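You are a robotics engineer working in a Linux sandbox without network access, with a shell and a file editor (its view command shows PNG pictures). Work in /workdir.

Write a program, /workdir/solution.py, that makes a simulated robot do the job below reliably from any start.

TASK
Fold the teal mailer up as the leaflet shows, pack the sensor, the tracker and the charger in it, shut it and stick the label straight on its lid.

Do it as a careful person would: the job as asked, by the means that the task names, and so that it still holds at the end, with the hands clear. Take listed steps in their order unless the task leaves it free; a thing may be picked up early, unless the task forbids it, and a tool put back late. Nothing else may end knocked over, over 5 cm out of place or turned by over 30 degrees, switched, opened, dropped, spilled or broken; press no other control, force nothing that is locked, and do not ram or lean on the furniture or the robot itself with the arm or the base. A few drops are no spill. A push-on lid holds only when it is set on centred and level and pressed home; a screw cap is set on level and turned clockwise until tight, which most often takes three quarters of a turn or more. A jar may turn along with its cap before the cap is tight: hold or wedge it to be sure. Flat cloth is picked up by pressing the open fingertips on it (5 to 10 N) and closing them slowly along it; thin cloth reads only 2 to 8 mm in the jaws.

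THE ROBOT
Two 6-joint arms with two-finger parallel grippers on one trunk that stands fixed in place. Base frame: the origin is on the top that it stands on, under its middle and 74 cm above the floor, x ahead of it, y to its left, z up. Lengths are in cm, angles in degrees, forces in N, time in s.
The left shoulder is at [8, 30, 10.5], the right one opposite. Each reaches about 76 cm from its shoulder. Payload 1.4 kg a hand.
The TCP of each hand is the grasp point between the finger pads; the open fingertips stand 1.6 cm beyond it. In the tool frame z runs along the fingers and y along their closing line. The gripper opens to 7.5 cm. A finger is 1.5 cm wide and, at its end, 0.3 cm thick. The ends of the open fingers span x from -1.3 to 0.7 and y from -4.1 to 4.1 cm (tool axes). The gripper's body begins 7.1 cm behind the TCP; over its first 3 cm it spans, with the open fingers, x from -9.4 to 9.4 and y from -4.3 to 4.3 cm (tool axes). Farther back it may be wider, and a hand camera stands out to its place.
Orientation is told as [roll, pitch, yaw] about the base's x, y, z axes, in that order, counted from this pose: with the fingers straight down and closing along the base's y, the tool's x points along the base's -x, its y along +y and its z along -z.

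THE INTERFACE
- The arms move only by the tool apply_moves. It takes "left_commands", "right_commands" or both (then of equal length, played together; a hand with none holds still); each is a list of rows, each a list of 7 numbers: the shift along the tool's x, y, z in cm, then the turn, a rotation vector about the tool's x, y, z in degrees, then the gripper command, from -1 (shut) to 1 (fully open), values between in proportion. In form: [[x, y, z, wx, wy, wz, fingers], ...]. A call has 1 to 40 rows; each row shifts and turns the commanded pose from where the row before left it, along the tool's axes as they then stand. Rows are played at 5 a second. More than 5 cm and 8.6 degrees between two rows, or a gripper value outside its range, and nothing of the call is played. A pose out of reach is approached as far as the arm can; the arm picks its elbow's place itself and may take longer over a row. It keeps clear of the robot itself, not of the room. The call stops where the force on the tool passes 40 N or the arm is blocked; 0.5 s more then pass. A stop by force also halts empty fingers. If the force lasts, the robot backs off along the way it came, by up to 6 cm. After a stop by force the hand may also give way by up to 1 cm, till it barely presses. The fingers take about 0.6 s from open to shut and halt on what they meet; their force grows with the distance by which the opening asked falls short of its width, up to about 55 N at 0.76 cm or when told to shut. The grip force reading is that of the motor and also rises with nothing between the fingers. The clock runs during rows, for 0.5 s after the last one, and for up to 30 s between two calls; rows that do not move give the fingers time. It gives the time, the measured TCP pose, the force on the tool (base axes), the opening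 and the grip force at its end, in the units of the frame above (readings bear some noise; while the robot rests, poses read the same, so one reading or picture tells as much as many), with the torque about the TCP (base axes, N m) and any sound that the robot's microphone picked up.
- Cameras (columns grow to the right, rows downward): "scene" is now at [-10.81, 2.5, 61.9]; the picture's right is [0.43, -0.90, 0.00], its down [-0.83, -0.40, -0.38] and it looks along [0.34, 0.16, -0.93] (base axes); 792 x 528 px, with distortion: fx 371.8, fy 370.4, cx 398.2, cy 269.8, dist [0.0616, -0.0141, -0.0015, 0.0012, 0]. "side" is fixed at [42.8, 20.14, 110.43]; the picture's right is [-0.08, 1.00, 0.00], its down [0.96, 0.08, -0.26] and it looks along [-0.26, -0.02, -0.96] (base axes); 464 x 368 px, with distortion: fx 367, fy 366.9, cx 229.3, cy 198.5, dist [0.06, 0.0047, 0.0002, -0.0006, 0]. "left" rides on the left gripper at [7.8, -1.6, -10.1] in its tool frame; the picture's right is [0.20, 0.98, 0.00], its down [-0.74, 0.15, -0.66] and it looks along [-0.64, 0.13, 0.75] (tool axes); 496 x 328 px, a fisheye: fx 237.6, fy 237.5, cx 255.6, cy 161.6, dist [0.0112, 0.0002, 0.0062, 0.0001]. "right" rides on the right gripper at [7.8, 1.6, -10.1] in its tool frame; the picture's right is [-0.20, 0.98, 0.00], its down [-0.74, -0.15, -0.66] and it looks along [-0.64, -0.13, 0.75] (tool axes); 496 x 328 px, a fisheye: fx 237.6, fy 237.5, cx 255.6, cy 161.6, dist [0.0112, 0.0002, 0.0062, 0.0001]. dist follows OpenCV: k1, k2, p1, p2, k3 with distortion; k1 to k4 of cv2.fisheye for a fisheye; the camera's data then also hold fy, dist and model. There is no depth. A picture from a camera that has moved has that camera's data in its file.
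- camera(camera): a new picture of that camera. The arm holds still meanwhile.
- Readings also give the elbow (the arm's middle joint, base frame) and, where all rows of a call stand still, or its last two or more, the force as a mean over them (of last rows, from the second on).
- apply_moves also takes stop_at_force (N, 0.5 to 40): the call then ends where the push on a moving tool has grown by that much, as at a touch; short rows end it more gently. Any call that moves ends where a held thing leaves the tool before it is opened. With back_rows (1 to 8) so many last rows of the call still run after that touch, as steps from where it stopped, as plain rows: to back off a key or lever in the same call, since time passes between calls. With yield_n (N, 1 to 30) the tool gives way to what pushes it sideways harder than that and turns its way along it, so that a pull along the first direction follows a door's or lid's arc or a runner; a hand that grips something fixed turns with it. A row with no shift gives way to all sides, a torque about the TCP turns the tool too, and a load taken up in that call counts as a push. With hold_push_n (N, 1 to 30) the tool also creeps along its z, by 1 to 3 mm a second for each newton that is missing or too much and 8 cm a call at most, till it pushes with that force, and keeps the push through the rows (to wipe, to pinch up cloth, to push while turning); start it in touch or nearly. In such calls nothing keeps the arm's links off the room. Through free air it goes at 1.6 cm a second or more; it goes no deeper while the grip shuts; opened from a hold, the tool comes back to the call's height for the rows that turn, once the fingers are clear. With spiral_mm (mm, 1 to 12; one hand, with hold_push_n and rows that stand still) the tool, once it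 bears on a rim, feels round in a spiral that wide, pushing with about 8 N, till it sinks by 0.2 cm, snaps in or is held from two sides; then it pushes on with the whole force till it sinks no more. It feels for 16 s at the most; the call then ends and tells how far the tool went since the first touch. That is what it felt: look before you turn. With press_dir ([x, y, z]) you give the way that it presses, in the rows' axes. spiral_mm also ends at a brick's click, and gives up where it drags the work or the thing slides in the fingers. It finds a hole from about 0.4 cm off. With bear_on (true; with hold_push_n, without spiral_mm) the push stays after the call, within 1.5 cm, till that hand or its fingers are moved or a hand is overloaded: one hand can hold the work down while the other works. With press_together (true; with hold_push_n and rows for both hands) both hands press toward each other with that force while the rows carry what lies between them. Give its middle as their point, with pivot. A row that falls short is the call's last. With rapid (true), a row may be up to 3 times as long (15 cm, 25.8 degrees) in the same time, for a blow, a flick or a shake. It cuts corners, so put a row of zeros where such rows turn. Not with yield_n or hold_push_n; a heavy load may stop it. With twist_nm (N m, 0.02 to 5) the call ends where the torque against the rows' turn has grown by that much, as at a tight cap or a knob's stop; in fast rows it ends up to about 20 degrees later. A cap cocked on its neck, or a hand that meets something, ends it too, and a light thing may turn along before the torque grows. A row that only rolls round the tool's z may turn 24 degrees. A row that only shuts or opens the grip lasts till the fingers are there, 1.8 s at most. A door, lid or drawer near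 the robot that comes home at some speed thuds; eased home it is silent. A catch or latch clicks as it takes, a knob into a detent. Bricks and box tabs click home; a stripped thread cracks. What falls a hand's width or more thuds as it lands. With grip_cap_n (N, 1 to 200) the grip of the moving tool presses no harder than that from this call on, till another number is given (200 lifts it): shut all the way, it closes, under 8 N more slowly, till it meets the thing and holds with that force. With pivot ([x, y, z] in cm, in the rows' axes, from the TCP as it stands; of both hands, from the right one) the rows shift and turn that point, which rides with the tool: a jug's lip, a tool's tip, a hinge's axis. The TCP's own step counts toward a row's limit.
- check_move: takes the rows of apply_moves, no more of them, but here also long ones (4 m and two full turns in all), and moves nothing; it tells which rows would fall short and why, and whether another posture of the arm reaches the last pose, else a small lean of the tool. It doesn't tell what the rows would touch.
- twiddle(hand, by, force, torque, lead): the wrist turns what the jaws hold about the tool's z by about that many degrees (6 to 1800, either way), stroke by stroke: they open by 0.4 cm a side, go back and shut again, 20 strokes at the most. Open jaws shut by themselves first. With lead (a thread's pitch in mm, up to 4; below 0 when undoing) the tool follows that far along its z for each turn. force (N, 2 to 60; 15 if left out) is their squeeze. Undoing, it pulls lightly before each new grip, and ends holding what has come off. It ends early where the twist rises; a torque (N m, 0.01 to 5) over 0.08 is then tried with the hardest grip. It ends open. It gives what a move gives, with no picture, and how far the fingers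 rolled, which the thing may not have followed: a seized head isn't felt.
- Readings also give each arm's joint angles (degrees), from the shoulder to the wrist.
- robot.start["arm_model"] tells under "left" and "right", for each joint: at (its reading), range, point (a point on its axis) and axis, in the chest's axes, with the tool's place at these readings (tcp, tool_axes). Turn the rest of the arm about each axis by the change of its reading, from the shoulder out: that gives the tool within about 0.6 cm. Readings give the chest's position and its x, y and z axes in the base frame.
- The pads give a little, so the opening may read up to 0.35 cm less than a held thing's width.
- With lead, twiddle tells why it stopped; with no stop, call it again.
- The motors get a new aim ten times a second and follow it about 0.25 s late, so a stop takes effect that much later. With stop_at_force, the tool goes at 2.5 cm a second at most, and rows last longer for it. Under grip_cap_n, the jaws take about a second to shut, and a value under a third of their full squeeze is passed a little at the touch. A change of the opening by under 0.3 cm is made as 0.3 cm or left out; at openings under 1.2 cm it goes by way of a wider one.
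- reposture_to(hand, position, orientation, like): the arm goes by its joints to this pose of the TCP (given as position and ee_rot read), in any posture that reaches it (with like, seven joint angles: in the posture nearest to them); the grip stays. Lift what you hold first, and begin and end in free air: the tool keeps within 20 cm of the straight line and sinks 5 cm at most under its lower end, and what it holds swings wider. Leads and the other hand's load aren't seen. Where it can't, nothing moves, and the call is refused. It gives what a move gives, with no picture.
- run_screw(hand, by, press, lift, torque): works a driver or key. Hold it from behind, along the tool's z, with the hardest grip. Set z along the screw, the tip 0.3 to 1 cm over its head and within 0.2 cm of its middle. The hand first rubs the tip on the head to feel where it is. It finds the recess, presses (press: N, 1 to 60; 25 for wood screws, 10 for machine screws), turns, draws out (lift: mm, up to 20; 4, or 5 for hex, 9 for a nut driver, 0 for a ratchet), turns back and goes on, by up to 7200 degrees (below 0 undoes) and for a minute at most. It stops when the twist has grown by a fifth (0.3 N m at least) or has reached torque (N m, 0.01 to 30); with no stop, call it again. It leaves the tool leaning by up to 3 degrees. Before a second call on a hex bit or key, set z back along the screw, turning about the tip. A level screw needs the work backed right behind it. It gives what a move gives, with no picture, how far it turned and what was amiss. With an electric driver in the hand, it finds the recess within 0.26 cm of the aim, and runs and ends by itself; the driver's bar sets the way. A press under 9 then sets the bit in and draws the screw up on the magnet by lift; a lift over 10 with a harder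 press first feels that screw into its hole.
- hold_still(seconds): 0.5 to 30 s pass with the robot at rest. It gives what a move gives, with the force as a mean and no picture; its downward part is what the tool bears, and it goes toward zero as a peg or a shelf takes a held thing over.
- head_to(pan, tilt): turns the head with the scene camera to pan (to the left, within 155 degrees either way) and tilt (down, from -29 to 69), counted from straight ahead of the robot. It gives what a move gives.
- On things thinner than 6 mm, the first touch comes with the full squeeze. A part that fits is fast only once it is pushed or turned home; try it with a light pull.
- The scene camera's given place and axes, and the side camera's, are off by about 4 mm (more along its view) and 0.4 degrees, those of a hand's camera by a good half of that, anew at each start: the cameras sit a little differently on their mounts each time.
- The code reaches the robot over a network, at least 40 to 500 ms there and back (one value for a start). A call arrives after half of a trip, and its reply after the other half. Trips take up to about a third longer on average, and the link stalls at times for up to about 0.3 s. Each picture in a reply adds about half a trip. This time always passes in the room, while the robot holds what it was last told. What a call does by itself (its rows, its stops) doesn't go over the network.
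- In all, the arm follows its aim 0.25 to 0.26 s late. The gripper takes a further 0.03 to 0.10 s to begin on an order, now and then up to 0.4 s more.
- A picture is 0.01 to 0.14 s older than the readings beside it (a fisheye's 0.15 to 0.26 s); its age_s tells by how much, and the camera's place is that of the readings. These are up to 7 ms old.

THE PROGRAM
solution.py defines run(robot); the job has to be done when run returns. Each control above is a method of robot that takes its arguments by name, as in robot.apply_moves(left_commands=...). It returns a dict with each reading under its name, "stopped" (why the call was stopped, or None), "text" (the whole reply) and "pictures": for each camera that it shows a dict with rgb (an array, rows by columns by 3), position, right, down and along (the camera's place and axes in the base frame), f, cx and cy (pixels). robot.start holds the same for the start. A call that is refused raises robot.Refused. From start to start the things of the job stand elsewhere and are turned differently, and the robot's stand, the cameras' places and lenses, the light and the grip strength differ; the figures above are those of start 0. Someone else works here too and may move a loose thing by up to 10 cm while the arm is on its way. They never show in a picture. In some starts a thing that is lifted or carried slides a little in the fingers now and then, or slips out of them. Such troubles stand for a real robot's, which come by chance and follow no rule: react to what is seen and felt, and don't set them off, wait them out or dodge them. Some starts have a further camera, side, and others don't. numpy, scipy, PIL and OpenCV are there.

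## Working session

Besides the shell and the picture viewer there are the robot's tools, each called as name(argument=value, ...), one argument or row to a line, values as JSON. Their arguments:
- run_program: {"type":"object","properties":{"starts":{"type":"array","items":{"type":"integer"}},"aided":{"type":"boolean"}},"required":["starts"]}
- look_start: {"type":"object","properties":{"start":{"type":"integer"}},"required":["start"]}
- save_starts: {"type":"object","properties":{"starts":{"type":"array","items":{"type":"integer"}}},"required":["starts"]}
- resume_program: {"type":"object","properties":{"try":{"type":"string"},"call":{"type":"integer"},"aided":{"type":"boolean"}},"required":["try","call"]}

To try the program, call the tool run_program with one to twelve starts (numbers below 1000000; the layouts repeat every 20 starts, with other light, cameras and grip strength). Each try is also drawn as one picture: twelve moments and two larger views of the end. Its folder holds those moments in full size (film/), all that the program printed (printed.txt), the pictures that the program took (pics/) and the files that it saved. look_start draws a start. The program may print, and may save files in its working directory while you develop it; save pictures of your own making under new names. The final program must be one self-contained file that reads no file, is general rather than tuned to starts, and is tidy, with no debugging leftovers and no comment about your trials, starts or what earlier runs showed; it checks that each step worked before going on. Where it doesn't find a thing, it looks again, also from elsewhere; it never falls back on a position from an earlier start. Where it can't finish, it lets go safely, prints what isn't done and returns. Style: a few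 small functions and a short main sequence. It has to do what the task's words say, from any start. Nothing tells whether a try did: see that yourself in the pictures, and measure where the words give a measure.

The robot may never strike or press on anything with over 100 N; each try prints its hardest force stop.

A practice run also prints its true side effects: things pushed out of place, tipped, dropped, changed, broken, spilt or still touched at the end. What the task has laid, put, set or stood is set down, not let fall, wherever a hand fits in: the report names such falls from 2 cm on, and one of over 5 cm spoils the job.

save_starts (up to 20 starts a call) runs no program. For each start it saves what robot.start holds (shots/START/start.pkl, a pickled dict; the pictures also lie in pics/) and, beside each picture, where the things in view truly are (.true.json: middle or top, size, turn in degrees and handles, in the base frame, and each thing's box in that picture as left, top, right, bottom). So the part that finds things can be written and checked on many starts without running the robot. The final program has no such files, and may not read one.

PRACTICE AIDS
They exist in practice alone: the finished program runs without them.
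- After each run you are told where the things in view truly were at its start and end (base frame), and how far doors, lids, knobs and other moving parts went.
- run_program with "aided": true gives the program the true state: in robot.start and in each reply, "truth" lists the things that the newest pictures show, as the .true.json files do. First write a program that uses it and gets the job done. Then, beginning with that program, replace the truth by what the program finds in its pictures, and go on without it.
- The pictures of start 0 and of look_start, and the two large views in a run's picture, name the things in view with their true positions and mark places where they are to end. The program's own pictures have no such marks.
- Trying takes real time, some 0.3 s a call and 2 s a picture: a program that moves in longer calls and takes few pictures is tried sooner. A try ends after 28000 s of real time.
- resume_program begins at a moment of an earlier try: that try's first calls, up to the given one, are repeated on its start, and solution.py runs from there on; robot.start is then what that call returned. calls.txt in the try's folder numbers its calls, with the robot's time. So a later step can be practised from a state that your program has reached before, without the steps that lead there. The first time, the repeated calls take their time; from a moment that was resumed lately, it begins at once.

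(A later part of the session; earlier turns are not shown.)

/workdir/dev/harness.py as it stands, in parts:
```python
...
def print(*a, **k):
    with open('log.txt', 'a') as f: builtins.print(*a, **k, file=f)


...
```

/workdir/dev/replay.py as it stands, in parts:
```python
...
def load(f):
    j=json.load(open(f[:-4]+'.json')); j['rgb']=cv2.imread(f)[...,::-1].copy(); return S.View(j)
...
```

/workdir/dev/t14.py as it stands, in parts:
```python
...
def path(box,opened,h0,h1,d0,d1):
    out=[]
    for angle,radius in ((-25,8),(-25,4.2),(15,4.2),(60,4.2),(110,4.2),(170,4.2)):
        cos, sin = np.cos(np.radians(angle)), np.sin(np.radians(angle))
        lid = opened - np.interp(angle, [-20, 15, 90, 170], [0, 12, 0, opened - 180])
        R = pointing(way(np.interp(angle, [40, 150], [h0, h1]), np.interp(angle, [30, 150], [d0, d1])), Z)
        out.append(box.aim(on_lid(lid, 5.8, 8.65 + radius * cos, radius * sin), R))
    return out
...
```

```bash
cd /workdir; cat > /tmp/a.py <<'E'
import pickle,sys,numpy as np
sys.path.insert(0,'/workdir/dev')
from fold import *
np.set_printoptions(precision=1,suppress=True,linewidth=220)
T=pickle.load(open(f'/workdir/runs/{sys.argv[1]}/trace.pkl','rb'))
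for n,t,who,cut,box,A in T:
    if int(sys.argv[2])<=n<=int(sys.argv[3]):
        d=A[sys.argv[4]]; p,R=d['pose']
        print(n,t,'/'.join(w for w in who[1:5] if w not in ('move','<lambda>','counted')),'aim',d['aim']['p'],'at',p,'z',R[:,2].round(2),'y',R[:,1].round(2),'F',d['force'],'w',d['gap'],cut[:60])
E
cd dev; python3 /tmp/a.py 053_start69 433 445 right; grep -n 'left the tool' ../runs/0[45]*/log.txt | cut -c1-200; grep -iE 'drop|fell|side eff' ../runs/053_start69/printed.txt | head
```

```text
435 956.7 travel/come_over/take aim [ 30.5 -35.3   7.5] at [ 30.5 -35.2   7.7] z [ 0.3 -0.  -0.9] y [ 0.  1. -0.] F [ 4.6 -0.6  2.8] w 7.5 
437 958.8 come_over/take/put_in aim [ 29.8 -35.    3. ] at [ 29.7 -34.9   3. ] z [ 0.3 -0.  -0.9] y [0. 1. 0.] F [1.  0.2 2.6] w 6.44 
438 961.6 take/put_in aim [ 29.8 -35.    0.5] at [ 29.8 -34.9   0.6] z [ 0.3 -0.  -0.9] y [0. 1. 0.] F [-0.3 -0.4  4.6] w 3.89 
439 963.0 lift/take/put_in aim [ 29.8 -35.    5.5] at [ 30.6 -35.1   6. ] z [ 0.4 -0.  -0.9] y [ 0.  1. -0.] F [-1.   0.5 -3.5] w 3.89 
440 964.4 lift/put_in aim [ 29.8 -35.    9.5] at [ 30.4 -35.1   9.7] z [ 0.4 -0.  -0.9] y [ 0.  1. -0.] F [ 1.   1.  -2.4] w 3.89 
442 971.5 travel/put_in aim [ 29.2 -17.1   9.8] at [ 29.1 -17.5   9.9] z [ 0.   0.3 -1. ] y [-0.9  0.4  0.1] F [1.1 1.  0.6] w 0.0 stopped in row 17 (right hand): the held thing left the tool
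443 974.6 travel/put_in aim [25.9 -5.9  9.8] at [25.6 -6.   9.7] z [-0.2  0.3 -0.9] y [-0.8 -0.6  0. ] F [-3.4 -3.7 -2.9] w 0.0 
444 977.0 let_go/insist/insist aim [26.2 -6.8 14.5] at [26.1 -6.7 14.4] z [-0.2  0.3 -0.9] y [-0.8 -0.6  0. ] F [-5.  -2.5 -3.6] w 1.99 
445 984.7 travel/aside/insist aim [ 33. -34.  13.] at [ 32.9 -34.   12.8] z [ 0.2 -0.  -1. ] y [ 0.  1. -0.] F [ 5.9 -0.4  2.8] w 1.99 
../runs/042_start14/log.txt:36:     ! 84 150.3 stopped: stopped in row 4 (right hand): the held thing left the tool; the commanded pose is now the
../runs/042_start7/log.txt:75:     ! 209 548.5 stopped: stopped in row 5 (left hand): the held thing left the tool; the commanded pose is now the 
../runs/042_start7/log.txt:79:     ! 213 553.9 stopped: stopped in row 1 (left hand): the held thing left the tool; the commanded pose is now the 
../runs/042_start7/log.txt:85:     ! 246 615.8 stopped: stopped in row 5 (right hand): the held thing left the tool; the commanded pose is now the
../runs/043_start1/log.txt:93:     ! 232 532.7 stopped: stopped in row 5 (left hand): the held thing left the tool; the commanded pose is now the 
../runs/043_start1/log.txt:117:     ! 310 641.9 stopped: stopped in row 5 (right hand): the held thing left the tool; the commanded pose is now the
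../runs/043_start1/log.txt:118:     ! 312 644.5 stopped: stopped in row 4 (right hand): the held thing left the tool; the commanded pose is now the
../runs/043_start14/log.txt:88:     ! 231 524.5 stopped: stopped in row 5 (left hand): the held thing left the tool; the commanded pose is now the 
../runs/043_start14/log.txt:89:     ! 233 528.3 stopped: stopped in row 6 (left hand): the held thing left the tool; the commanded pose is now the 
../runs/043_start14/log.txt:98:     ! 254 553.1 stopped: stopped in row 8 (left hand): the held thing left the tool; the commanded pose is now the 
../runs/043_start14/log.txt:106:     ! 287 599.7 stopped: stopped in row 1 (left hand): the held thing left the tool; the commanded pose is now the 
../runs/043_start5/log.txt:98:     ! 234 528.2 stopped: stopped in row 5 (left hand): the held thing left the tool; the commanded pose is now the 
../runs/043_start5/log.txt:99:     ! 236 531.2 stopped: stopped in row 5 (left hand): the held thing left the tool; the commanded pose is now the 
../runs/043_start5/log.txt:110:     ! 275 584.0 stopped: stopped in row 5 (right hand): the held thing left the tool; the commanded pose is now the
../runs/043_start5/log.txt:111:     ! 277 588.3 stopped: stopped in row 8 (right hand): the held thing left the tool; the commanded pose is now the heard: click, click
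../runs/045_start11/log.txt:319:     ! 298 665.0 stopped: stopped in row 4 (left hand): the held thing left the tool; the commanded pose is now the  stops so far: 1, the hardest at 40 N
../runs/045_start11/log.txt:373:     ! 347 746.0 stopped: stopped in row 4 (right hand): the held thing left the tool; the commanded pose is now the stops so far: 2, the hardest at 40 N
../runs/045_start11/log.txt:375:     ! 349 750.3 stopped: stopped in row 11 (right hand): the held thing left the tool; the commanded pose is now th heard: click, click stops so far: 2, the hardest at
../runs/045_start11/log.txt:385:     ! 357 759.9 stopped: stopped in row 1 (right hand): the held thing left the tool; the commanded pose is now the stops so far: 2, the hardest at 40 N
../runs/045_start14/log.txt:78:     ! 230 513.6 stopped: stopped in row 5 (left hand): the held thing left the tool; the commanded pose is now the 
../runs/045_start14/log.txt:79:     ! 232 518.1 stopped: stopped in row 11 (left hand): the held thing left the tool; the commanded pose is now the heard: click, click
../runs/045_start14/log.txt:84:     ! 240 527.4 stopped: stopped in row 1 (left hand): the held thing left the tool; the commanded pose is now the 
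../runs/045_start14/log.txt:88:     ! 267 568.5 stopped: stopped in row 3 (right hand): the held thing left the tool; the commanded pose is now the
../runs/045_start14/log.txt:89:     ! 269 571.1 stopped: stopped in row 3 (right hand): the held thing left the tool; the commanded pose is now the
../runs/045_start19/log.txt:75:     ! 235 605.5 stopped: stopped in row 5 (left hand): the held thing left the tool; the commanded pose is now the 
../runs/045_start19/log.txt:76:     ! 237 609.7 stopped: stopped in row 7 (left hand): the held thing left the tool; the commanded pose is now the 
../runs/045_start19/log.txt:84:     ! 250 632.5 stopped: stopped in row 2 (left hand): the held thing left the tool; the commanded pose is now the 
../runs/045_start19/log.txt:88:     ! 278 686.1 stopped: stopped in row 11 (right hand): the held thing left the tool; the commanded pose is now th heard: click, click
../runs/045_start19/log.txt:91:     ! 284 696.4 stopped: stopped in row 11 (right hand): the held thing left the tool; the commanded pose is now th
../runs/045_start2/log.txt:83:     ! 246 607.4 stopped: stopped in row 5 (left hand): the held thing left the tool; the commanded pose is now the 
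../runs/045_start2/log.txt:89:     ! 255 623.4 stopped: stopped in row 1 (left hand): the held thing left the tool; the commanded pose is now the 
../runs/045_start2/log.txt:93:     ! 282 671.6 stopped: stopped in row 3 (right hand): the held thing left the tool; the commanded pose is now the
../runs/045_start2/log.txt:99:     ! 291 686.7 stopped: stopped in row 1 (right hand): the held thing left the tool; the commanded pose is now the
../runs/045_start4/log.txt:192:     ! 262 638.5 stopped: stopped in row 3 (left hand): the held thing left the tool; the commanded pose is now the  stops so far: 1, the hardest at 40 N
../runs/045_start4/log.txt:194:     ! 264 643.2 stopped: stopped in row 11 (left hand): the held thing left the tool; the commanded pose is now the heard: click, click stops so far: 1, the hardest at 
../runs/045_start4/log.txt:232:     ! 299 704.3 stopped: stopped in row 4 (right hand): the held thing left the tool; the commanded pose is now the stops so far: 1, the hardest at 40 N
../runs/045_start4/log.txt:234:     ! 301 708.9 stopped: stopped in row 11 (right hand): the held thing left the tool; the commanded pose is now th heard: click, click stops so far: 1, the hardest at 
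../runs/045_start7/log.txt:89:     ! 269 648.0 stopped: stopped in row 3 (right hand): the held thing left the tool; the commanded pose is now the
../runs/045_start7/log.txt:90:     ! 271 653.0 stopped: stopped in row 11 (right hand): the held thing left the tool; the commanded pose is now th heard: click, click
../runs/045_start9/log.txt:27:     ! 78 158.5 stopped: stopped in row 10 (right hand): the held thing left the tool; the commanded pose is now th
../runs/045_start9/log.txt:102:     ! 294 697.4 stopped: stopped in row 3 (right hand): the held thing left the tool; the commanded pose is now the
../runs/045_start9/log.txt:145:     ! 331 767.0 stopped: stopped in row 1 (right hand): the held thing left the tool; the commanded pose is now the stops so far: 1, the hardest at 40 N
../runs/046_start0/log.txt:110:     ! 325 676.6 stopped: stopped in row 5 (left hand): the held thing left the tool; the commanded pose is now the 
../runs/046_start10/log.txt:28:     ! 73 139.6 stopped: stopped in row 1 (right hand): the held thing left the tool; the commanded pose is now the
../runs/046_start10/log.txt:96:     ! 276 609.2 stopped: stopped in row 3 (right hand): the held thing left the tool; the commanded pose is now the
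../runs/046_start12/log.txt:99:     ! 300 672.8 stopped: stopped in row 5 (left hand): the held thing left the tool; the commanded pose is now the 
../runs/046_start13/log.txt:79:     ! 252 576.9 stopped: stopped in row 4 (left hand): the held thing left the tool; the commanded pose is now the 
../runs/046_start13/log.txt:83:     ! 256 582.5 stopped: stopped in row 1 (left hand): the held thing left the tool; the commanded pose is now the 
../runs/046_start13/log.txt:84:     ! 260 588.6 stopped: stopped in row 3 (left hand): the held thing left the tool; the commanded pose is now the 
../runs/046_start13/log.txt:90:     ! 290 638.2 stopped: stopped in row 3 (right hand): the held thing left the tool; the commanded pose is now the
../runs/046_start13/log.txt:91:     ! 292 641.3 stopped: stopped in row 4 (right hand): the held thing left the tool; the commanded pose is now the
../runs/046_start15/log.txt:80:     ! 250 599.0 stopped: stopped in row 4 (left hand): the held thing left the tool; the commanded pose is now the 
../runs/046_start15/log.txt:81:     ! 252 602.0 stopped: stopped in row 3 (left hand): the held thing left the tool; the commanded pose is now the 
../runs/046_start15/log.txt:92:     ! 294 671.8 stopped: stopped in row 10 (right hand): the held thing left the tool; the commanded pose is now th heard: click, click
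../runs/046_start16/log.txt:27:     ! 82 171.2 stopped: stopped in row 1 (right hand): the held thing left the tool; the commanded pose is now the
../runs/046_start16/log.txt:82:     ! 242 618.4 stopped: stopped in row 4 (left hand): the held thing left the tool; the commanded pose is now the 
../runs/046_start16/log.txt:83:     ! 244 621.3 stopped: stopped in row 2 (left hand): the held thing left the tool; the commanded pose is now the 
../runs/046_start16/log.txt:84:     ! 245 624.5 stopped: stopped in row 8 (left hand): the held thing left the tool; the commanded pose is now the  heard: click, click
../runs/046_start16/log.txt:92:     ! 279 683.9 stopped: stopped in row 4 (right hand): the held thing left the tool; the commanded pose is now the
../runs/046_start19/log.txt:79:     ! 261 649.7 stopped: stopped in row 5 (left hand): the held thing left the tool; the commanded pose is now the 
../runs/046_start19/log.txt:80:     ! 263 652.9 stopped: stopped in row 4 (left hand): the held thing left the tool; the commanded pose is now the 
../runs/046_start19/log.txt:119:     ! 305 732.5 stopped: stopped in row 10 (left hand): the held thing left the tool; the commanded pose is now the stops so far: 1, the hardest at 40 N
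../runs/046_start19/log.txt:123:     ! 308 736.4 stopped: stopped in row 2 (left hand): the held thing left the tool; the commanded pose is now the  stops so far: 1, the hardest at 40 N
../runs/046_start19/log.txt:133:     ! 317 752.7 stopped: stopped in row 1 (left hand): the held thing left the tool; the commanded pose is now the  stops so far: 1, the hardest at 40 N
../runs/046_start3/log.txt:79:     ! 263 574.5 stopped: stopped in row 4 (left hand): the held thing left the tool; the commanded pose is now the 
../runs/046_start3/log.txt:88:     ! 299 630.2 stopped: stopped in row 4 (right hand): the held thing left the tool; the commanded pose is now the
../runs/046_start3/log.txt:89:     ! 301 634.5 stopped: stopped in row 10 (right hand): the held thing left the tool; the commanded pose is now th heard: click, click
../runs/046_start6/log.txt:81:     ! 259 624.8 stopped: stopped in row 5 (left hand): the held thing left the tool; the commanded pose is now the 
../runs/046_start6/log.txt:82:     ! 261 629.8 stopped: stopped in row 10 (left hand): the held thing left the tool; the commanded pose is now the heard: click, click
../runs/046_start8/log.txt:21:     ! 72 126.2 stopped: stopped in row 1 (right hand): the held thing left the tool; the commanded pose is now the
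../runs/046_start8/log.txt:79:     ! 234 549.8 stopped: stopped in row 3 (left hand): the held thing left the tool; the commanded pose is now the 
../runs/046_start8/log.txt:80:     ! 236 555.1 stopped: stopped in row 10 (left hand): the held thing left the tool; the commanded pose is now the heard: click, click
../runs/046_start8/log.txt:88:     ! 272 609.4 stopped: stopped in row 2 (right hand): the held thing left the tool; the commanded pose is now the
../runs/046_start8/log.txt:89:     ! 273 610.7 stopped: stopped in row 2 (right hand): the held thing left the tool; the commanded pose is now the heard: click, click
../runs/046_start8/log.txt:92:     ! 279 618.9 stopped: stopped in row 3 (right hand): the held thing left the tool; the commanded pose is now the
../runs/049_start1/log.txt:88:     ! 238 554.2 stopped: stopped in row 4 (left hand): the held thing left the tool; the commanded pose is now the 
../runs/049_start1/log.txt:97:     ! 275 609.9 stopped: stopped in row 10 (right hand): the held thing left the tool; the commanded pose is now th heard: click, click
../runs/049_start11/log.txt:88:     ! 239 549.7 stopped: stopped in row 4 (left hand): the held thing left the tool; the commanded pose is now the 
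../runs/049_start11/log.txt:89:     ! 241 552.1 stopped: stopped in row 3 (left hand): the held thing left the tool; the commanded pose is now the 
../runs/049_start11/log.txt:90:     ! 242 553.6 stopped: stopped in row 3 (left hand): the held thing left the tool; the commanded pose is now the 
../runs/049_start11/log.txt:101:     ! 281 609.8 stopped: stopped in row 3 (right hand): the held thing left the tool; the commanded pose is now the
../runs/049_start16/log.txt:75:     ! 211 568.3 stopped: stopped in row 4 (left hand): the held thing left the tool; the commanded pose is now the 
../runs/049_start16/log.txt:76:     ! 213 572.9 stopped: stopped in row 10 (left hand): the held thing left the tool; the commanded pose is now the heard: click, click
../runs/049_start16/log.txt:79:     ! 219 581.6 stopped: stopped in row 3 (left hand): the held thing left the tool; the commanded pose is now the 
../runs/049_start16/log.txt:85:     ! 248 634.5 stopped: stopped in row 4 (right hand): the held thing left the tool; the commanded pose is now the
../runs/049_start16/log.txt:86:     ! 250 638.2 stopped: stopped in row 6 (right hand): the held thing left the tool; the commanded pose is now the
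../runs/049_start17/log.txt:86:     ! 258 591.3 stopped: stopped in row 3 (right hand): the held thing left the tool; the commanded pose is now the
../runs/049_start18/log.txt:82:     ! 234 589.9 stopped: stopped in row 4 (left hand): the held thing left the tool; the commanded pose is now the 
../runs/049_start18/log.txt:83:     ! 236 594.2 stopped: stopped in row 10 (left hand): the held thing left the tool; the commanded pose is now the heard: click, click
< truncated lines 99-111 >
...ool; the commanded pose is now the 
../runs/049_start27/log.txt:93:     ! 265 661.9 stopped: stopped in row 8 (left hand): the held thing left the tool; the commanded pose is now the 
../runs/049_start27/log.txt:99:     ! 294 714.4 stopped: stopped in row 3 (right hand): the held thing left the tool; the commanded pose is now the
../runs/049_start3/log.txt:75:     ! 216 512.1 stopped: stopped in row 4 (left hand): the held thing left the tool; the commanded pose is now the 
../runs/049_start3/log.txt:84:     ! 252 566.4 stopped: stopped in row 4 (right hand): the held thing left the tool; the commanded pose is now the
../runs/049_start3/log.txt:85:     ! 254 570.7 stopped: stopped in row 10 (right hand): the held thing left the tool; the commanded pose is now th heard: click, click
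../runs/049_start3/log.txt:88:     ! 260 577.5 stopped: stopped in row 3 (right hand): the held thing left the tool; the commanded pose is now the
../runs/049_start5/log.txt:75:     ! 222 507.4 stopped: stopped in row 3 (left hand): the held thing left the tool; the commanded pose is now the 
../runs/049_start9/log.txt:80:     ! 228 582.1 stopped: stopped in row 4 (left hand): the held thing left the tool; the commanded pose is now the 
../runs/049_start9/log.txt:84:     ! 232 587.7 stopped: stopped in row 1 (left hand): the held thing left the tool; the commanded pose is now the 
../runs/049_start9/log.txt:85:     ! 236 593.7 stopped: stopped in row 4 (left hand): the held thing left the tool; the commanded pose is now the 
../runs/049_start9/log.txt:91:     ! 265 643.4 stopped: stopped in row 3 (right hand): the held thing left the tool; the commanded pose is now the
../runs/050_start18/log.txt:82:     ! 232 590.5 stopped: stopped in row 4 (left hand): the held thing left the tool; the commanded pose is now the 
../runs/050_start18/log.txt:83:     ! 234 595.4 stopped: stopped in row 12 (left hand): the held thing left the tool; the commanded pose is now the heard: click, click
../runs/050_start18/log.txt:86:     ! 240 603.4 stopped: stopped in row 3 (left hand): the held thing left the tool; the commanded pose is now the 
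../runs/050_start18/log.txt:89:     ! 246 613.6 stopped: stopped in row 9 (left hand): the held thing left the tool; the commanded pose is now the 
../runs/050_start18/log.txt:97:     ! 282 674.3 stopped: stopped in row 4 (right hand): the held thing left the tool; the commanded pose is now the
../runs/050_start18/log.txt:98:     ! 284 677.2 stopped: stopped in row 2 (right hand): the held thing left the tool; the commanded pose is now the
../runs/050_start22/log.txt:92:     ! 252 626.8 stopped: stopped in row 2 (left hand): the held thing left the tool; the commanded pose is now the 
../runs/050_start22/log.txt:105:     ! 297 702.4 stopped: stopped in row 12 (right hand): the held thing left the tool; the commanded pose is now th heard: click, click
../runs/050_start22/log.txt:108:     ! 303 710.1 stopped: stopped in row 4 (right hand): the held thing left the tool; the commanded pose is now the
../runs/050_start22/log.txt:111:     ! 309 720.7 stopped: stopped in row 12 (right hand): the held thing left the tool; the commanded pose is now th
../runs/050_start39/log.txt:75:     ! 222 517.5 stopped: stopped in row 4 (left hand): the held thing left the tool; the commanded pose is now the 
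../runs/050_start40/log.txt:90:     ! 262 603.2 stopped: stopped in row 4 (right hand): the held thing left the tool; the commanded pose is now the
../runs/050_start40/log.txt:92:     ! 264 605.9 stopped: stopped in row 4 (right hand): the held thing left the tool; the commanded pose is now the
../runs/050_start40/log.txt:95:     ! 270 614.7 stopped: stopped in row 2 (right hand): the held thing left the tool; the commanded pose is now the
../runs/050_start46/log.txt:184:     ! 295 755.1 stopped: stopped in row 4 (right hand): the held thing left the tool; the commanded pose is now the stops so far: 1, the hardest at 40 N
../runs/050_start48/log.txt:72:     ! 210 514.6 stopped: stopped in row 4 (left hand): the held thing left the tool; the commanded pose is now the 
../runs/050_start48/log.txt:73:     ! 212 517.0 stopped: stopped in row 2 (left hand): the held thing left the tool; the commanded pose is now the 
../runs/050_start48/log.txt:74:     ! 213 520.1 stopped: stopped in row 10 (left hand): the held thing left the tool; the commanded pose is now the heard: click, click
../runs/050_start48/log.txt:82:     ! 248 576.4 stopped: stopped in row 1 (right hand): the held thing left the tool; the commanded pose is now the
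../runs/050_start48/log.txt:83:     ! 249 577.5 stopped: stopped in row 1 (right hand): the held thing left the tool; the commanded pose is now the
../runs/050_start48/log.txt:84:     ! 250 578.8 stopped: stopped in row 2 (right hand): the held thing left the tool; the commanded pose is now the
../runs/050_start50/log.txt:81:     ! 224 613.6 stopped: stopped in row 4 (left hand): the held thing left the tool; the commanded pose is now the 
../runs/050_start50/log.txt:82:     ! 226 616.8 stopped: stopped in row 2 (left hand): the held thing left the tool; the commanded pose is now the 
../runs/050_start52/log.txt:88:     ! 246 576.1 stopped: stopped in row 4 (left hand): the held thing left the tool; the commanded pose is now the 
../runs/050_start52/log.txt:89:     ! 248 578.6 stopped: stopped in row 3 (left hand): the held thing left the tool; the commanded pose is now the 
../runs/050_start52/log.txt:102:     ! 295 650.5 stopped: stopped in row 4 (right hand): the held thing left the tool; the commanded pose is now the
../runs/050_start52/log.txt:103:     ! 297 653.1 stopped: stopped in row 3 (right hand): the held thing left the tool; the commanded pose is now the
../runs/050_start52/log.txt:111:     ! 313 676.2 stopped: stopped in row 3 (right hand): the held thing left the tool; the commanded pose is now the
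../runs/050_start53/log.txt:39:     ! 92 191.0 stopped: stopped in row 1 (right hand): the held thing left the tool; the commanded pose is now the
../runs/050_start53/log.txt:99:     ! 262 648.9 stopped: stopped in row 12 (left hand): the held thing left the tool; the commanded pose is now the heard: click, click
../runs/050_start53/log.txt:112:     ! 310 731.4 stopped: stopped in row 4 (right hand): the held thing left the tool; the commanded pose is now the
../runs/050_start53/log.txt:113:     ! 312 737.0 stopped: stopped in row 12 (right hand): the held thing left the tool; the commanded pose is now th heard: click, click
../runs/050_start54/log.txt:77:     ! 221 543.5 stopped: stopped in row 4 (left hand): the held thing left the tool; the commanded pose is now the 
../runs/050_start54/log.txt:78:     ! 223 546.2 stopped: stopped in row 3 (left hand): the held thing left the tool; the commanded pose is now the 
../runs/050_start54/log.txt:91:     ! 254 594.9 stopped: stopped in row 4 (left hand): the held thing left the tool; the commanded pose is now the 
../runs/050_start54/log.txt:99:     ! 277 634.0 stopped: stopped in row 3 (left hand): the held thing left the tool; the commanded pose is now the 
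../runs/050_start54/log.txt:108:     ! 295 661.5 stopped: stopped in row 1 (left hand): the held thing left the tool; the commanded pose is now the 
../runs/050_start54/log.txt:113:     ! 309 684.5 stopped: stopped in row 4 (left hand): the held thing left the tool; the commanded pose is now the 
../runs/050_start54/log.txt:129:     ! 349 753.1 stopped: stopped in row 3 (left hand): the held thing left the tool; the commanded pose is now the 
../runs/050_start54/log.txt:134:     ! 363 774.2 stopped: stopped in row 3 (left hand): the held thing left the tool; the commanded pose is now the 
../runs/050_start55/log.txt:80:     ! 227 595.5 stopped: stopped in row 3 (left hand): the held thing left the tool; the commanded pose is now the 
../runs/051_start55/log.txt:23:     ! 285 717.6 stopped: stopped in row 3 (right hand): the held thing left the tool; the commanded pose is now the
../runs/052_start55/log.txt:22:     ! 244 637.0 stopped: stopped in row 3 (left hand): the held thing left the tool; the commanded pose is now the  stops so far: 1, the hardest at 40 N
../runs/052_start55/log.txt:92:     ! 306 764.8 stopped: stopped in row 3 (right hand): the held thing left the tool; the commanded pose is now the stops so far: 1, the hardest at 40 N
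../runs/052_start55/log.txt:97:     ! 310 771.4 stopped: stopped in row 3 (right hand): the held thing left the tool; the commanded pose is now the stops so far: 1, the hardest at 40 N
../runs/053_start61/log.txt:97:     ! 252 631.3 stopped: stopped in row 4 (left hand): the held thing left the tool; the commanded pose is now the 
../runs/053_start61/log.txt:107:     ! 288 692.5 stopped: stopped in row 3 (right hand): the held thing left the tool; the commanded pose is now the
../runs/053_start63/log.txt:80:     ! 225 517.3 stopped: stopped in row 4 (left hand): the held thing left the tool; the commanded pose is now the 
../runs/053_start63/log.txt:81:     ! 227 520.8 stopped: stopped in row 2 (left hand): the held thing left the tool; the commanded pose is now the 
../runs/053_start63/log.txt:84:     ! 230 525.6 stopped: stopped in row 2 (left hand): the held thing left the tool; the commanded pose is now the 
../runs/053_start63/log.txt:96:     ! 274 592.4 stopped: stopped in row 12 (right hand): the held thing left the tool; the commanded pose is now th heard: click, click
../runs/053_start65/log.txt:101:     ! 291 632.9 stopped: stopped in row 5 (right hand): the held thing left the tool; the commanded pose is now the
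../runs/053_start67/log.txt:93:     ! 260 589.1 stopped: stopped in row 4 (left hand): the held thing left the tool; the commanded pose is now the 
../runs/053_start67/log.txt:94:     ! 262 593.6 stopped: stopped in row 12 (left hand): the held thing left the tool; the commanded pose is now the heard: click, click
../runs/053_start69/log.txt:99:     ! 276 610.1 stopped: stopped in row 4 (right hand): the held thing left the tool; the commanded pose is now the
../runs/053_start69/log.txt:100:     ! 278 613.3 stopped: stopped in row 6 (right hand): the held thing left the tool; the commanded pose is now the
../runs/053_start69/log.txt:169:     ! 442 971.5 stopped: stopped in row 17 (right hand): the held thing left the tool; the commanded pose is now th heard: thud, thud
../runs/053_start71/log.txt:95:     ! 260 604.1 stopped: stopped in row 4 (left hand): the held thing left the tool; the commanded pose is now the 
../runs/053_start71/log.txt:96:     ! 262 607.0 stopped: stopped in row 2 (left hand): the held thing left the tool; the commanded pose is now the 
../runs/053_start71/log.txt:106:     ! 283 645.5 stopped: stopped in row 3 (left hand): the held thing left the tool; the commanded pose is now the 
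../runs/053_start71/log.txt:115:     ! 317 700.4 stopped: stopped in row 4 (right hand): the held thing left the tool; the commanded pose is now the
../runs/053_start72/log.txt:93:     ! 247 648.8 stopped: stopped in row 3 (left hand): the held thing left the tool; the commanded pose is now the 
../runs/053_start72/log.txt:97:     ! 251 655.7 stopped: stopped in row 3 (left hand): the held thing left the tool; the commanded pose is now the 
../runs/053_start72/log.txt:98:     ! 255 663.2 stopped: stopped in row 2 (left hand): the held thing left the tool; the commanded pose is now the 
../runs/053_start72/log.txt:107:     ! 290 731.6 stopped: stopped in row 3 (right hand): the held thing left the tool; the commanded pose is now the
../runs/053_start72/log.txt:108:     ! 292 736.9 stopped: stopped in row 12 (right hand): the held thing left the tool; the commanded pose is now th heard: click, click
../runs/053_start72/log.txt:111:     ! 298 745.9 stopped: stopped in row 3 (right hand): the held thing left the tool; the commanded pose is now the
../runs/053_start72/log.txt:114:     ! 304 755.7 stopped: stopped in row 2 (right hand): the held thing left the tool; the commanded pose is now the
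../runs/053_start74/log.txt:91:     ! 258 585.7 stopped: stopped in row 4 (right hand): the held thing left the tool; the commanded pose is now the
../runs/053_start74/log.txt:92:     ! 260 588.3 stopped: stopped in row 4 (right hand): the held thing left the tool; the commanded pose is now the
../runs/053_start74/log.txt:93:     ! 261 589.5 stopped: stopped in row 2 (right hand): the held thing left the tool; the commanded pose is now the
../runs/053_start74/log.txt:94:     ! 262 590.6 stopped: stopped in row 2 (right hand): the held thing left the tool; the commanded pose is now the
../runs/053_start74/log.txt:101:     ! 278 614.8 stopped: stopped in row 9 (right hand): the held thing left the tool; the commanded pose is now the heard: click, click
../runs/053_start74/log.txt:104:     ! 281 618.3 stopped: stopped in row 4 (right hand): the held thing left the tool; the commanded pose is now the
../runs/053_start74/log.txt:105:     ! 285 623.8 stopped: stopped in row 2 (right hand): the held thing left the tool; the commanded pose is now the
../runs/053_start75/log.txt:82:     ! 220 546.6 stopped: stopped in row 4 (left hand): the held thing left the tool; the commanded pose is now the 
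../runs/053_start76/log.txt:89:     ! 259 596.8 stopped: stopped in row 4 (right hand): the held thing left the tool; the commanded pose is now the
../runs/053_start76/log.txt:90:     ! 261 600.9 stopped: stopped in row 12 (right hand): the held thing left the tool; the commanded pose is now th heard: click, click
../runs/053_start76/log.txt:93:     ! 267 608.1 stopped: stopped in row 3 (right hand): the held thing left the tool; the commanded pose is now the
../runs/053_start77/log.txt:82:     ! 225 516.4 stopped: stopped in row 4 (left hand): the held thing left the tool; the commanded pose is now the 
../runs/053_start77/log.txt:83:     ! 227 520.9 stopped: stopped in row 11 (left hand): the held thing left the tool; the commanded pose is now the heard: click, click
../runs/053_start77/log.txt:86:     ! 233 527.4 stopped: stopped in row 2 (left hand): the held thing left the tool; the commanded pose is now the 
../runs/053_start77/log.txt:89:     ! 239 537.4 stopped: stopped in row 12 (left hand): the held thing left the tool; the commanded pose is now the
../runs/053_start77/log.txt:96:     ! 269 581.8 stopped: stopped in row 4 (right hand): the held thing left the tool; the commanded pose is now the
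../runs/053_start77/log.txt:97:     ! 271 586.3 stopped: stopped in row 11 (right hand): the held thing left the tool; the commanded pose is now th heard: click, click
../runs/053_start77/log.txt:102:     ! 282 602.1 stopped: stopped in row 12 (right hand): the held thing left the tool; the commanded pose is now th
```

View /workdir/runs/053_start69/fit_0441.jpg

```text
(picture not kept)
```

```bash
cd /workdir/dev; cat steps.py | head -120; cat fold.py | head -70
```

```text
from job import *

PLOUGH = [(-32, 6, -1, 33, 20), (-28, 6, -1.5, 33, 20), (-27, 6, 0, 32, 20), (-25.5, 5.5, 4, 20, 25), (-23, 5, 9, 10, 30), (-21, 5, 11, 8, 30),
          (-18, 4, 12.5, 8, 30), (-16, 4, 12, 8, 30), (-14.5, 4, 9.5, 8, 30), (-12.5, 4, 5.5, 12, 25), (-10.5, 3, 3, 18, 20)]
ROLL = [(4.3, 20.5, 1, 38), (3.5, 19, 4.5, 42), (2, 16.5, 7.5, 52), (1, 13, 9.3, 65), (-0.3, 10, 9.3, 80), (-0.7, 7.5, 8.5, 90, 2),
        (-0.7, 5.8, 7.8, 90, 5), (-0.7, 5, 6.5, 90, 7.5), (-0.7, 5, 4.8, 90, 7.5),
        (-1, 5.6, 3.3, 90, 6), (-1, 7, 2.2, 90, 3.6)]
EMBRACE = [(-0.7, 15.3, 7.4, 32, OPEN), (-0.7, 11.2, 7.7, 32, OPEN), (-0.7, 8.7, 7.6, 42, 5.8), (-0.7, 6.4, 7.4, 58, 4.8), (-0.7, 5.7, 4.6, 90, 4.8), ROLL[-1]]
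RAKE = [(-11.2, 17.5, 9, OPEN), (-11.2, 11.8, 3, OPEN), (-10.2, 11.8, 3, OPEN), (-8.2, 13, 3, OPEN), (-6, 12.9, 3.5, 4)]
CREEP = 11


def close_on_card(job, arm, path):
    job.move({arm: path}, 8, rest=3)
    print('    pinch', arm.gap)  # DEV
    if not 0.08 < arm.gap < 1:
        raise Stuck("the card is not between the fingers")


def pinch(job, arm, grip, gap, come):
    """Come in to this grip on a sheet of card and close on it."""
    job.hover({arm: grip.but(by=come, gap=gap)})
    job.move({arm: grip.but(gap=gap)}, 10, rest=1)
    job.settle([arm], 0.3, 2)
    close_on_card(job, arm, [grip])


def pressing(aim, force):
    """The path that comes down softly on an aim and then bears on it."""
    return [aim.but(by=1.0 * Z), aim.but(by=0.5 * Z), aim, aim, aim.but(force=-force * Z)]


def drag(job, arm, press, shift):
    """Press on what lies under this aim and slide it along."""
    push = 2.5 * unit(shift) - 6 * Z
    job.move({arm: pressing(press, 6) + [press.but(force=push), press.but(by=shift, force=push)]}, 6, rest=1)
    show(job, arm)  # DEV
    job.lift(arm)


def slide_to_edge(job):
    """Slide the flat blank until its front wall juts out over the table's edge."""
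    def wanted():
        box = job.box
        return np.array([job.edge - 7 + 0.06 * abs(box.yaw) - box.x, 14 + 0.15 * max(box.yaw, 0) - box.y, 0])

    def slide():
        arm, shift = job.right, wanted() * min(1.65, 16 / np.linalg.norm(wanted()))
        ahead = Aim(job.box.at((-5, 0, 0.3)) + 4 * unit(shift), hand(70, 15), 4.5)
        above, press, _ = first_reached(arm, ([aim.but(by=6 * Z), aim, aim.but(by=shift)] for y in (0, 3, 6, 9) for aim in [ahead.but(by=-y * Y)]), 2)
        job.hover({arm: above})
        drag(job, arm, press, shift)
        job.box = Frame(*(job.box.at((0, 0, 0)) + 0.6 * shift)[:2], job.box.yaw)

    def there():
        return abs(wanted()[0]) < 1 and abs(wanted()[1]) < 4

    if not there():
        job.insist(slide, there, "the blank would not slide to the table's edge", tries=5)


def carry(job, stations):
    """Pinch the front wall and carry the mailer through as many of these stations as one grip allows."""
    def on_wall(box, v, R, lift):
        return box.aim((5.65, v, 3.0 + lift), R)

    def progress(arm, v, R):
        aims = [on_wall(job.box, v, R, 5)] + [on_wall(station, v, R, lift) for station in stations]
        return next((k for k, aim in enumerate(aims) if not arm.reaches([aim])), len(aims)) - 1

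    lift = 3.0 if len(stations) > 3 else 1.0
    arms = [job.left if stations[-1].yaw > 0 else job.right] if job.captive else [job.right, job.left]
    grips = [(arm, v, hand(heading, tilt)) for v in (0, 3, -3) for tilt in (10, 0, 20, -10, -20, 30) for heading in (90, -90) for arm in arms]
    count, (arm, v, R) = max(((progress(*grip), grip) for grip in grips), key=lambda choice: choice[0])
    if count < 1:
        raise Stuck("no hand can carry the mailer on")
    print('grip', arm.name, v, R[:, 2], count, len(stations))  # DEV
    pinch(job, arm, on_wall(job.box, v, R, 0), 5.5, 6 * Z)
    job.move({arm: [on_wall(station, v, R, lift) for station in [job.box] + stations[:count]]}, 10)
    job.box = stations[count - 1]
    job.move({arm: on_wall(job.box, v, R, 0.6)}, 5, rest=1)
    job.settle([arm], 0.25, 2)
    job.move({arm: on_wall(job.box, v, R, 0)}, 3, rest=1)
    show(job, arm)  # DEV
    job.lift(arm, by=6, gap=4)


def place_box(job, setback, y, yaw, slack=1.0):
    """Bring the mailer to this pose, its middle setback from the table's edge; a flat lid is swung wide of the arm's foot."""
    goal = Frame(job.edge - setback, y, yaw)

    def move_on():
        by = wrapped(yaw - job.box.yaw)
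        wide = 0 if "lid" in job.folds else 4 * min(1, abs(by) / 100)
        carry(job, [Frame(job.box.x + t * (goal.x - job.box.x) + wide * np.sin(np.pi * t), job.box.y + t * (y - job.box.y), job.box.yaw + t * by)
                    for t in np.linspace(0, 1, int(abs(by) / 18) + 2)[1:]])

    def there():
        return abs(job.box.x - goal.x) < slack and not job.box.differs(goal, 2 * slack, 5 * slack)

    if not there():
        job.insist(move_on, there, "the mailer could not be put in place", tries=5)


def overbend(job, arm, box, hinge, aims, angle):
    """Push a wall through these aims, ever harder, until it leans in by the angle, and hold it there while the card gives."""
    drift = np.zeros(3)
    trace = []  # DEV
    for aim in aims:
        drift = job.guide(arm, [aim], drift=drift)
        p, R = arm.pose()
        u, _, z = box.local(p + R[:, 1] * np.sign(R[:, 1] @ box.axes[:, 0]) * aim.gap / 2) - (hinge, 0, 0.6)
        trace += [f"{np.degrees(np.arctan2(z, u * np.sign(hinge))):.0f}/{np.hypot(u, z):.1f}"]  # DEV
        if np.degrees(np.arctan2(z, u * np.sign(hinge))) > angle:
            break
    job.wait(CREEP)
    print('    arc', *trace); local(job, box, arm)  # DEV


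def raise_front(job):
from core import *


def wrapped(degrees, period=360):
    return (degrees + period / 2) % period - period / 2


class Frame:
    """A thing's axes on the table: u to its front, v to the side that is worked on (the left if side is 1), z up."""

    def __init__(self, x, y, yaw, side=1):
        self.x, self.y, self.yaw, self.side = x, y, yaw, side
        self.axes = turn(Z, yaw) * [1, side, 1]

    def on(self, side):
        return Frame(self.x, self.y, self.yaw, side)

    def at(self, p):
        return self.axes @ p + [self.x, self.y, 0]

    def local(self, p):
        return self.axes.T @ (p - self.at((0, 0, 0)))

    def differs(self, other, distance, degrees):
        return np.hypot(self.x - other.x, self.y - other.y) > distance or abs(wrapped(self.yaw - other.yaw)) > degrees

    def aim(self, p, R, gap=0.0, force=(0, 0, 0), finger=None):
        """An aim told in this frame; with finger, p is the tip of the finger that lies that way."""
        if finger is not None:
            p = p - np.sign(R[:, 1] @ finger) * R[:, 1] * gap / 2
        return Aim(self.at(p), self.axes @ R * [1, self.side, 1], gap, self.axes @ force)


def way(heading, dip):
    """A direction by its heading and its angle below the level."""
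    heading, dip = np.radians([heading, dip])
    return np.array([np.cos(heading) * np.cos(dip), np.sin(heading) * np.cos(dip), -np.sin(dip)])


HALF_PANELS = {
    "outer": ("floor", [(5.65, 9.82), (5.65, 16.12), (-5.65, 16.12), (-5.65, 9.82)]),
    "top": ("outer", [(5.5, 16.12), (5.35, 16.8), (-5.35, 16.8), (-5.5, 16.12)]),
    "inner": ("top", [(5.35, 16.8), (5.05, 23.0), (-5.05, 23.0), (-5.35, 16.8)]),
    "front ear": ("front", [(11.75, 9.48), (11.7, 12.2), (10.25, 14.6), (5.9, 14.6), (5.9, 9.48)]),
    "back ear": ("back", [(-5.9, 9.48), (-5.9, 14.6), (-10.25, 14.6), (-11.7, 12.2), (-11.75, 9.48)]),
    "wing": ("lid", [(-11.95, 8.65), (-12.3, 9.6), (-13, 11), (-14.6, 12.6), (-16.9, 14.1), (-20.4, 14.1), (-22.25, 8.65)])}
PANELS = {
    "floor": (None, [(5.65, 9.82), (-5.65, 9.82), (-5.65, -9.82), (5.65, -9.82)]),
    "front": ("floor", [(5.65, -9.48), (11.93, -9.48), (11.93, -1.3), (11.0, 0), (11.93, 1.3), (11.93, 9.48), (5.65, 9.48)]),
    "back": ("floor", [(-5.65, 9.48), (-11.95, 9.48), (-11.95, -9.48), (-5.65, -9.48)]),
    "lid": ("back", [(-11.95, 8.65), (-23, 8.65), (-23, -8.65), (-11.95, -8.65)]),
    "tuck": ("lid", [(-23, 8.3), (-26.6, 8.3), (-27.6, 8), (-28.35, 7.3), (-28.65, 6.3),
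                     (-28.65, -6.3), (-28.35, -7.3), (-27.6, -8), (-26.6, -8.3), (-23, -8.3)]),
    **{(name, side): ((parent, side) if parent in HALF_PANELS else parent, [(u, v * side) for u, v in outline[::side]])
       for side in (1, -1) for name, (parent, outline) in HALF_PANELS.items()}}


def panels(box, folds):
    """Corners and normal of each panel, with every crease folded up by its angle in folds."""
    placed, shapes = {None: (box.on(1).axes, box.at((0, 0, 0)))}, {}
    for name, (parent, outline) in PANELS.items():
        (R, t), corners = placed[parent], np.c_[outline, np.full(len(outline), 0.15)]
        fold = turn(corners[0] - corners[-1], folds.get(name, 0))
        R, t = placed[name] = R @ fold, t + R @ (corners[0] - fold @ corners[0])
        shapes[name] = corners @ R.T + t, R[:, 2]
    return shapes


def surface(box, folds):
    """Points along the edges of all panels and across them."""
```

```bash
cd /workdir/dev; cat replay.py | head -40; cat kinjob.py | head -60; grep -n '==\|F [0-9]* charger' ../runs/053_start64/log.txt | cut -c1-150 | head -20
```

```text
"""offline helper: job from a checkpoint, with the pictures of that run"""
import sys,pickle,glob,json,importlib.util,os
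import numpy as np, cv2
os.chdir('/tmp')
spec=importlib.util.spec_from_file_location('sol','/workdir/solution.py'); S=importlib.util.module_from_spec(spec); spec.loader.exec_module(S)
def load(f):
    j=json.load(open(f[:-4]+'.json')); j['rgb']=cv2.imread(f)[...,::-1].copy(); return S.View(j)
class Shots:
    def __init__(s,run):
        s.dir=f'/workdir/runs/{run}'; s.log=pickle.load(open(s.dir+'/log.pkl','rb'))
        s.files=[f for f in sorted(glob.glob(s.dir+'/pics/*.png')) if not f.split('/')[-1].startswith('000')]
    def job(s,ck,n):
        job=S.Job.__new__(S.Job); job.__dict__.update(S.thaw(pickle.load(open(f'{s.dir}/ck_{ck}.pkl','rb'))[3])); job.arms=job.left,job.right
        k=[e[0] for e in s.log].index(n); e=s.log[k]
        job.left.q,job.right.q=(np.radians(q)[S.JOINTS] for q in e[3:5])
        job.picture=lambda *a, **kw: load(s.files[k]); job.T={t['name']:t for t in e[2] or []}
        return job
"""Kinematics-only stand-in: reports reach, joint margins and clearances of a step."""
from off import *
import core, job as jb, steps, lid, pack, label, main, builtins
from find import SIZES
class Fake:
    start=ST; n=0
class KJ(jb.Job):
    carrying=False
    def travel(s,*a,**k):
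        s.mode='T'; s.ob=cKDTree(s.obstacles()); super().travel(*a,**k); s.mode=''
    mode=''
    def __init__(s,box,folds=None,things=None):
        super().__init__(Fake()); s.edge=34; s.box=box; s.folds=dict(folds or {}); s.things=things or {}; s.reset(); s.aside(); s.reset(); s.look()
    def reset(s): s.w={}; s.t=0
    def wait(s,t): s.t+=int(5*t)
    def look(s): pass
    def glimpse(s,loose): return s.box,{}
    def find(s,name): return s.things[name]
    def plan(s,*a,**k):
        class P:
            def hide_dark(s): pass
        return P()
    def allows(s,*a): return True
    def compare_thing(s,*a): pass
    def compare_held(s,*a): pass
    def mark(s,k,v):
        if v<s.w.get(k,(1e9,))[0]: s.w[k]=(v,s.t)
    def play(s,ticks,**o):
        for tick in ticks:
            s.t+=1
            for arm,aim in tick.items():
                arm.worst=0; arm.command(aim); arm.q=arm.goal-arm.zero-arm.sag(arm.goal); arm.gap=aim.gap or (4 if s.carrying else .2); n=arm.name[0]
                d=np.degrees(arm.goal); lim=np.degrees(arm.limits); m=np.minimum(d-lim[:,0],lim[:,1]-d)
                s.mark(n+'miss',-arm.worst); s.mark(n+'clr',arm.clearance(arm.goal))
                for j in range(6): s.mark(f'{n}J{j+1}',m[j])
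                c,r=arm.balls(arm.goal,aim.gap); B=list(range(14))
                if s.mode: s.mark(n+'Tob',(s.ob.query(c[:-8])[0]-r[:-8]).min())
                s.mark(n+'z',(c[B,2]-r[B]).min())
                if s.t%3==0: s.mark(n+'ob',(np.linalg.norm(c[B,None]-s.obstacles(),axis=2)-r[B,None]).min())
            (c,r),(c2,r2)=s.left.balls(s.left.goal),s.right.balls(s.right.goal); B=list(range(14))
            s.mark('arms',(np.linalg.norm(c[B,None]-c2[B],axis=2)-r[B,None]-r2[B]).min())
        s.clicks=2
        return len(ticks),None
    def report(s,tag=''):
        lim={'miss':-.15,'clr':1.0,'z':0.3,'ob':0.0,'Tob':2.0,'rms':4}
        print(tag,s.t,*[f'{k}={v:.1f}@{t}' for k,(v,t) in s.w.items() if v<lim.get(k[1:],2.5)]); s.reset()
CUR=[None]
for m in (steps,lid,pack,label,jb): m.truth=m.show=m.local=lambda *a,**k:None
for m in (steps,label,lid,pack): m.close_on_card=lambda j,a,p:j.move({a:p},8,rest=3); m.print=lambda *a,**k:None
pack.choose_grip,pack.find_label=label.choose_grip,label.find_label
pack.find_thing=lambda name,plan:None
label.find_thing=lambda name,plan:CUR[0].box.__class__(*CUR[0].box.at((0,1.8,0))[:2],CUR[0].box.yaw)
label.find_held_label=lambda plan,tip,axes:(1.4,0,0)
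label.label_on_feeder=lambda job,arm=None:job.things["label"]
_park=pack.park
def park(job,name):
    job.drawn=False; _park(job,name)
    if not job.drawn: job.things[name]=pack.parking(job,name)
_drag=pack.drag
def drag(job,arm,press,shift):
3:== 1.0 survey call 18 t 25.9 cpu 7
10:== 1.1 the sensor lies in the way call 36 t 67.1 cpu 14
17:== 1.2 the tracker lies in the way call 55 t 103.4 cpu 22
18:  F 56 charger scene [ 4.4 -8.7 90.6] err [-0.   0.3  0.6] z 0.9 tilt 0 
19:  F 58 charger right [ 4.3 -8.4 92. ] err [-0.1  0.6  2. ] z 0.9 tilt 0 
22:  F 65 charger scene [ -4.7 -10.8 102.5] err [-0.   0.3 -0.5] z 0.9 tilt 0 
24:  F 66 charger scene [ -4.7 -10.8 102.8] err [-0.   0.3 -0.2] z 0.9 tilt 0 
34:  F 85 charger right None true [-4.7, -11.1, 0.9] 103.0 z 0.9 tilt 0 
49:  F 105 charger scene [ -4.7 -10.8 102.5] err [-0.   0.3 -0.5] z 0.9 tilt 0 
59:  F 124 charger right None true [-4.7, -11.1, 0.9] 103.0 z 0.9 tilt 0 
72:  F 142 charger scene [ -4.7 -10.8 102.5] err [-0.   0.3 -0.5] z 0.9 tilt 0 
82:  F 161 charger right None true [-4.7, -11.1, 0.9] 103.0 z 0.9 tilt 0 
97:  F 181 charger scene [ -4.7 -10.8 102.2] err [-0.   0.3 -0.8] z 0.9 tilt 0 
107:  F 200 charger right None true [-4.7, -11.1, 0.9] 103.0 z 0.9 tilt 0 
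122:  F 220 charger scene [ -4.7 -10.8 102.4] err [-0.   0.3 -0.6] z 0.9 tilt 0 
132:  F 239 charger right None true [-4.7, -11.1, 0.9] 103.0 z 0.9 tilt 0 
147:  F 259 charger scene [ -4.7 -10.8 102.5] err [-0.   0.3 -0.5] z 0.9 tilt 0 
157:  F 278 charger right None true [-4.7, -11.1, 0.9] 103.0 z 0.9 tilt 0 
```

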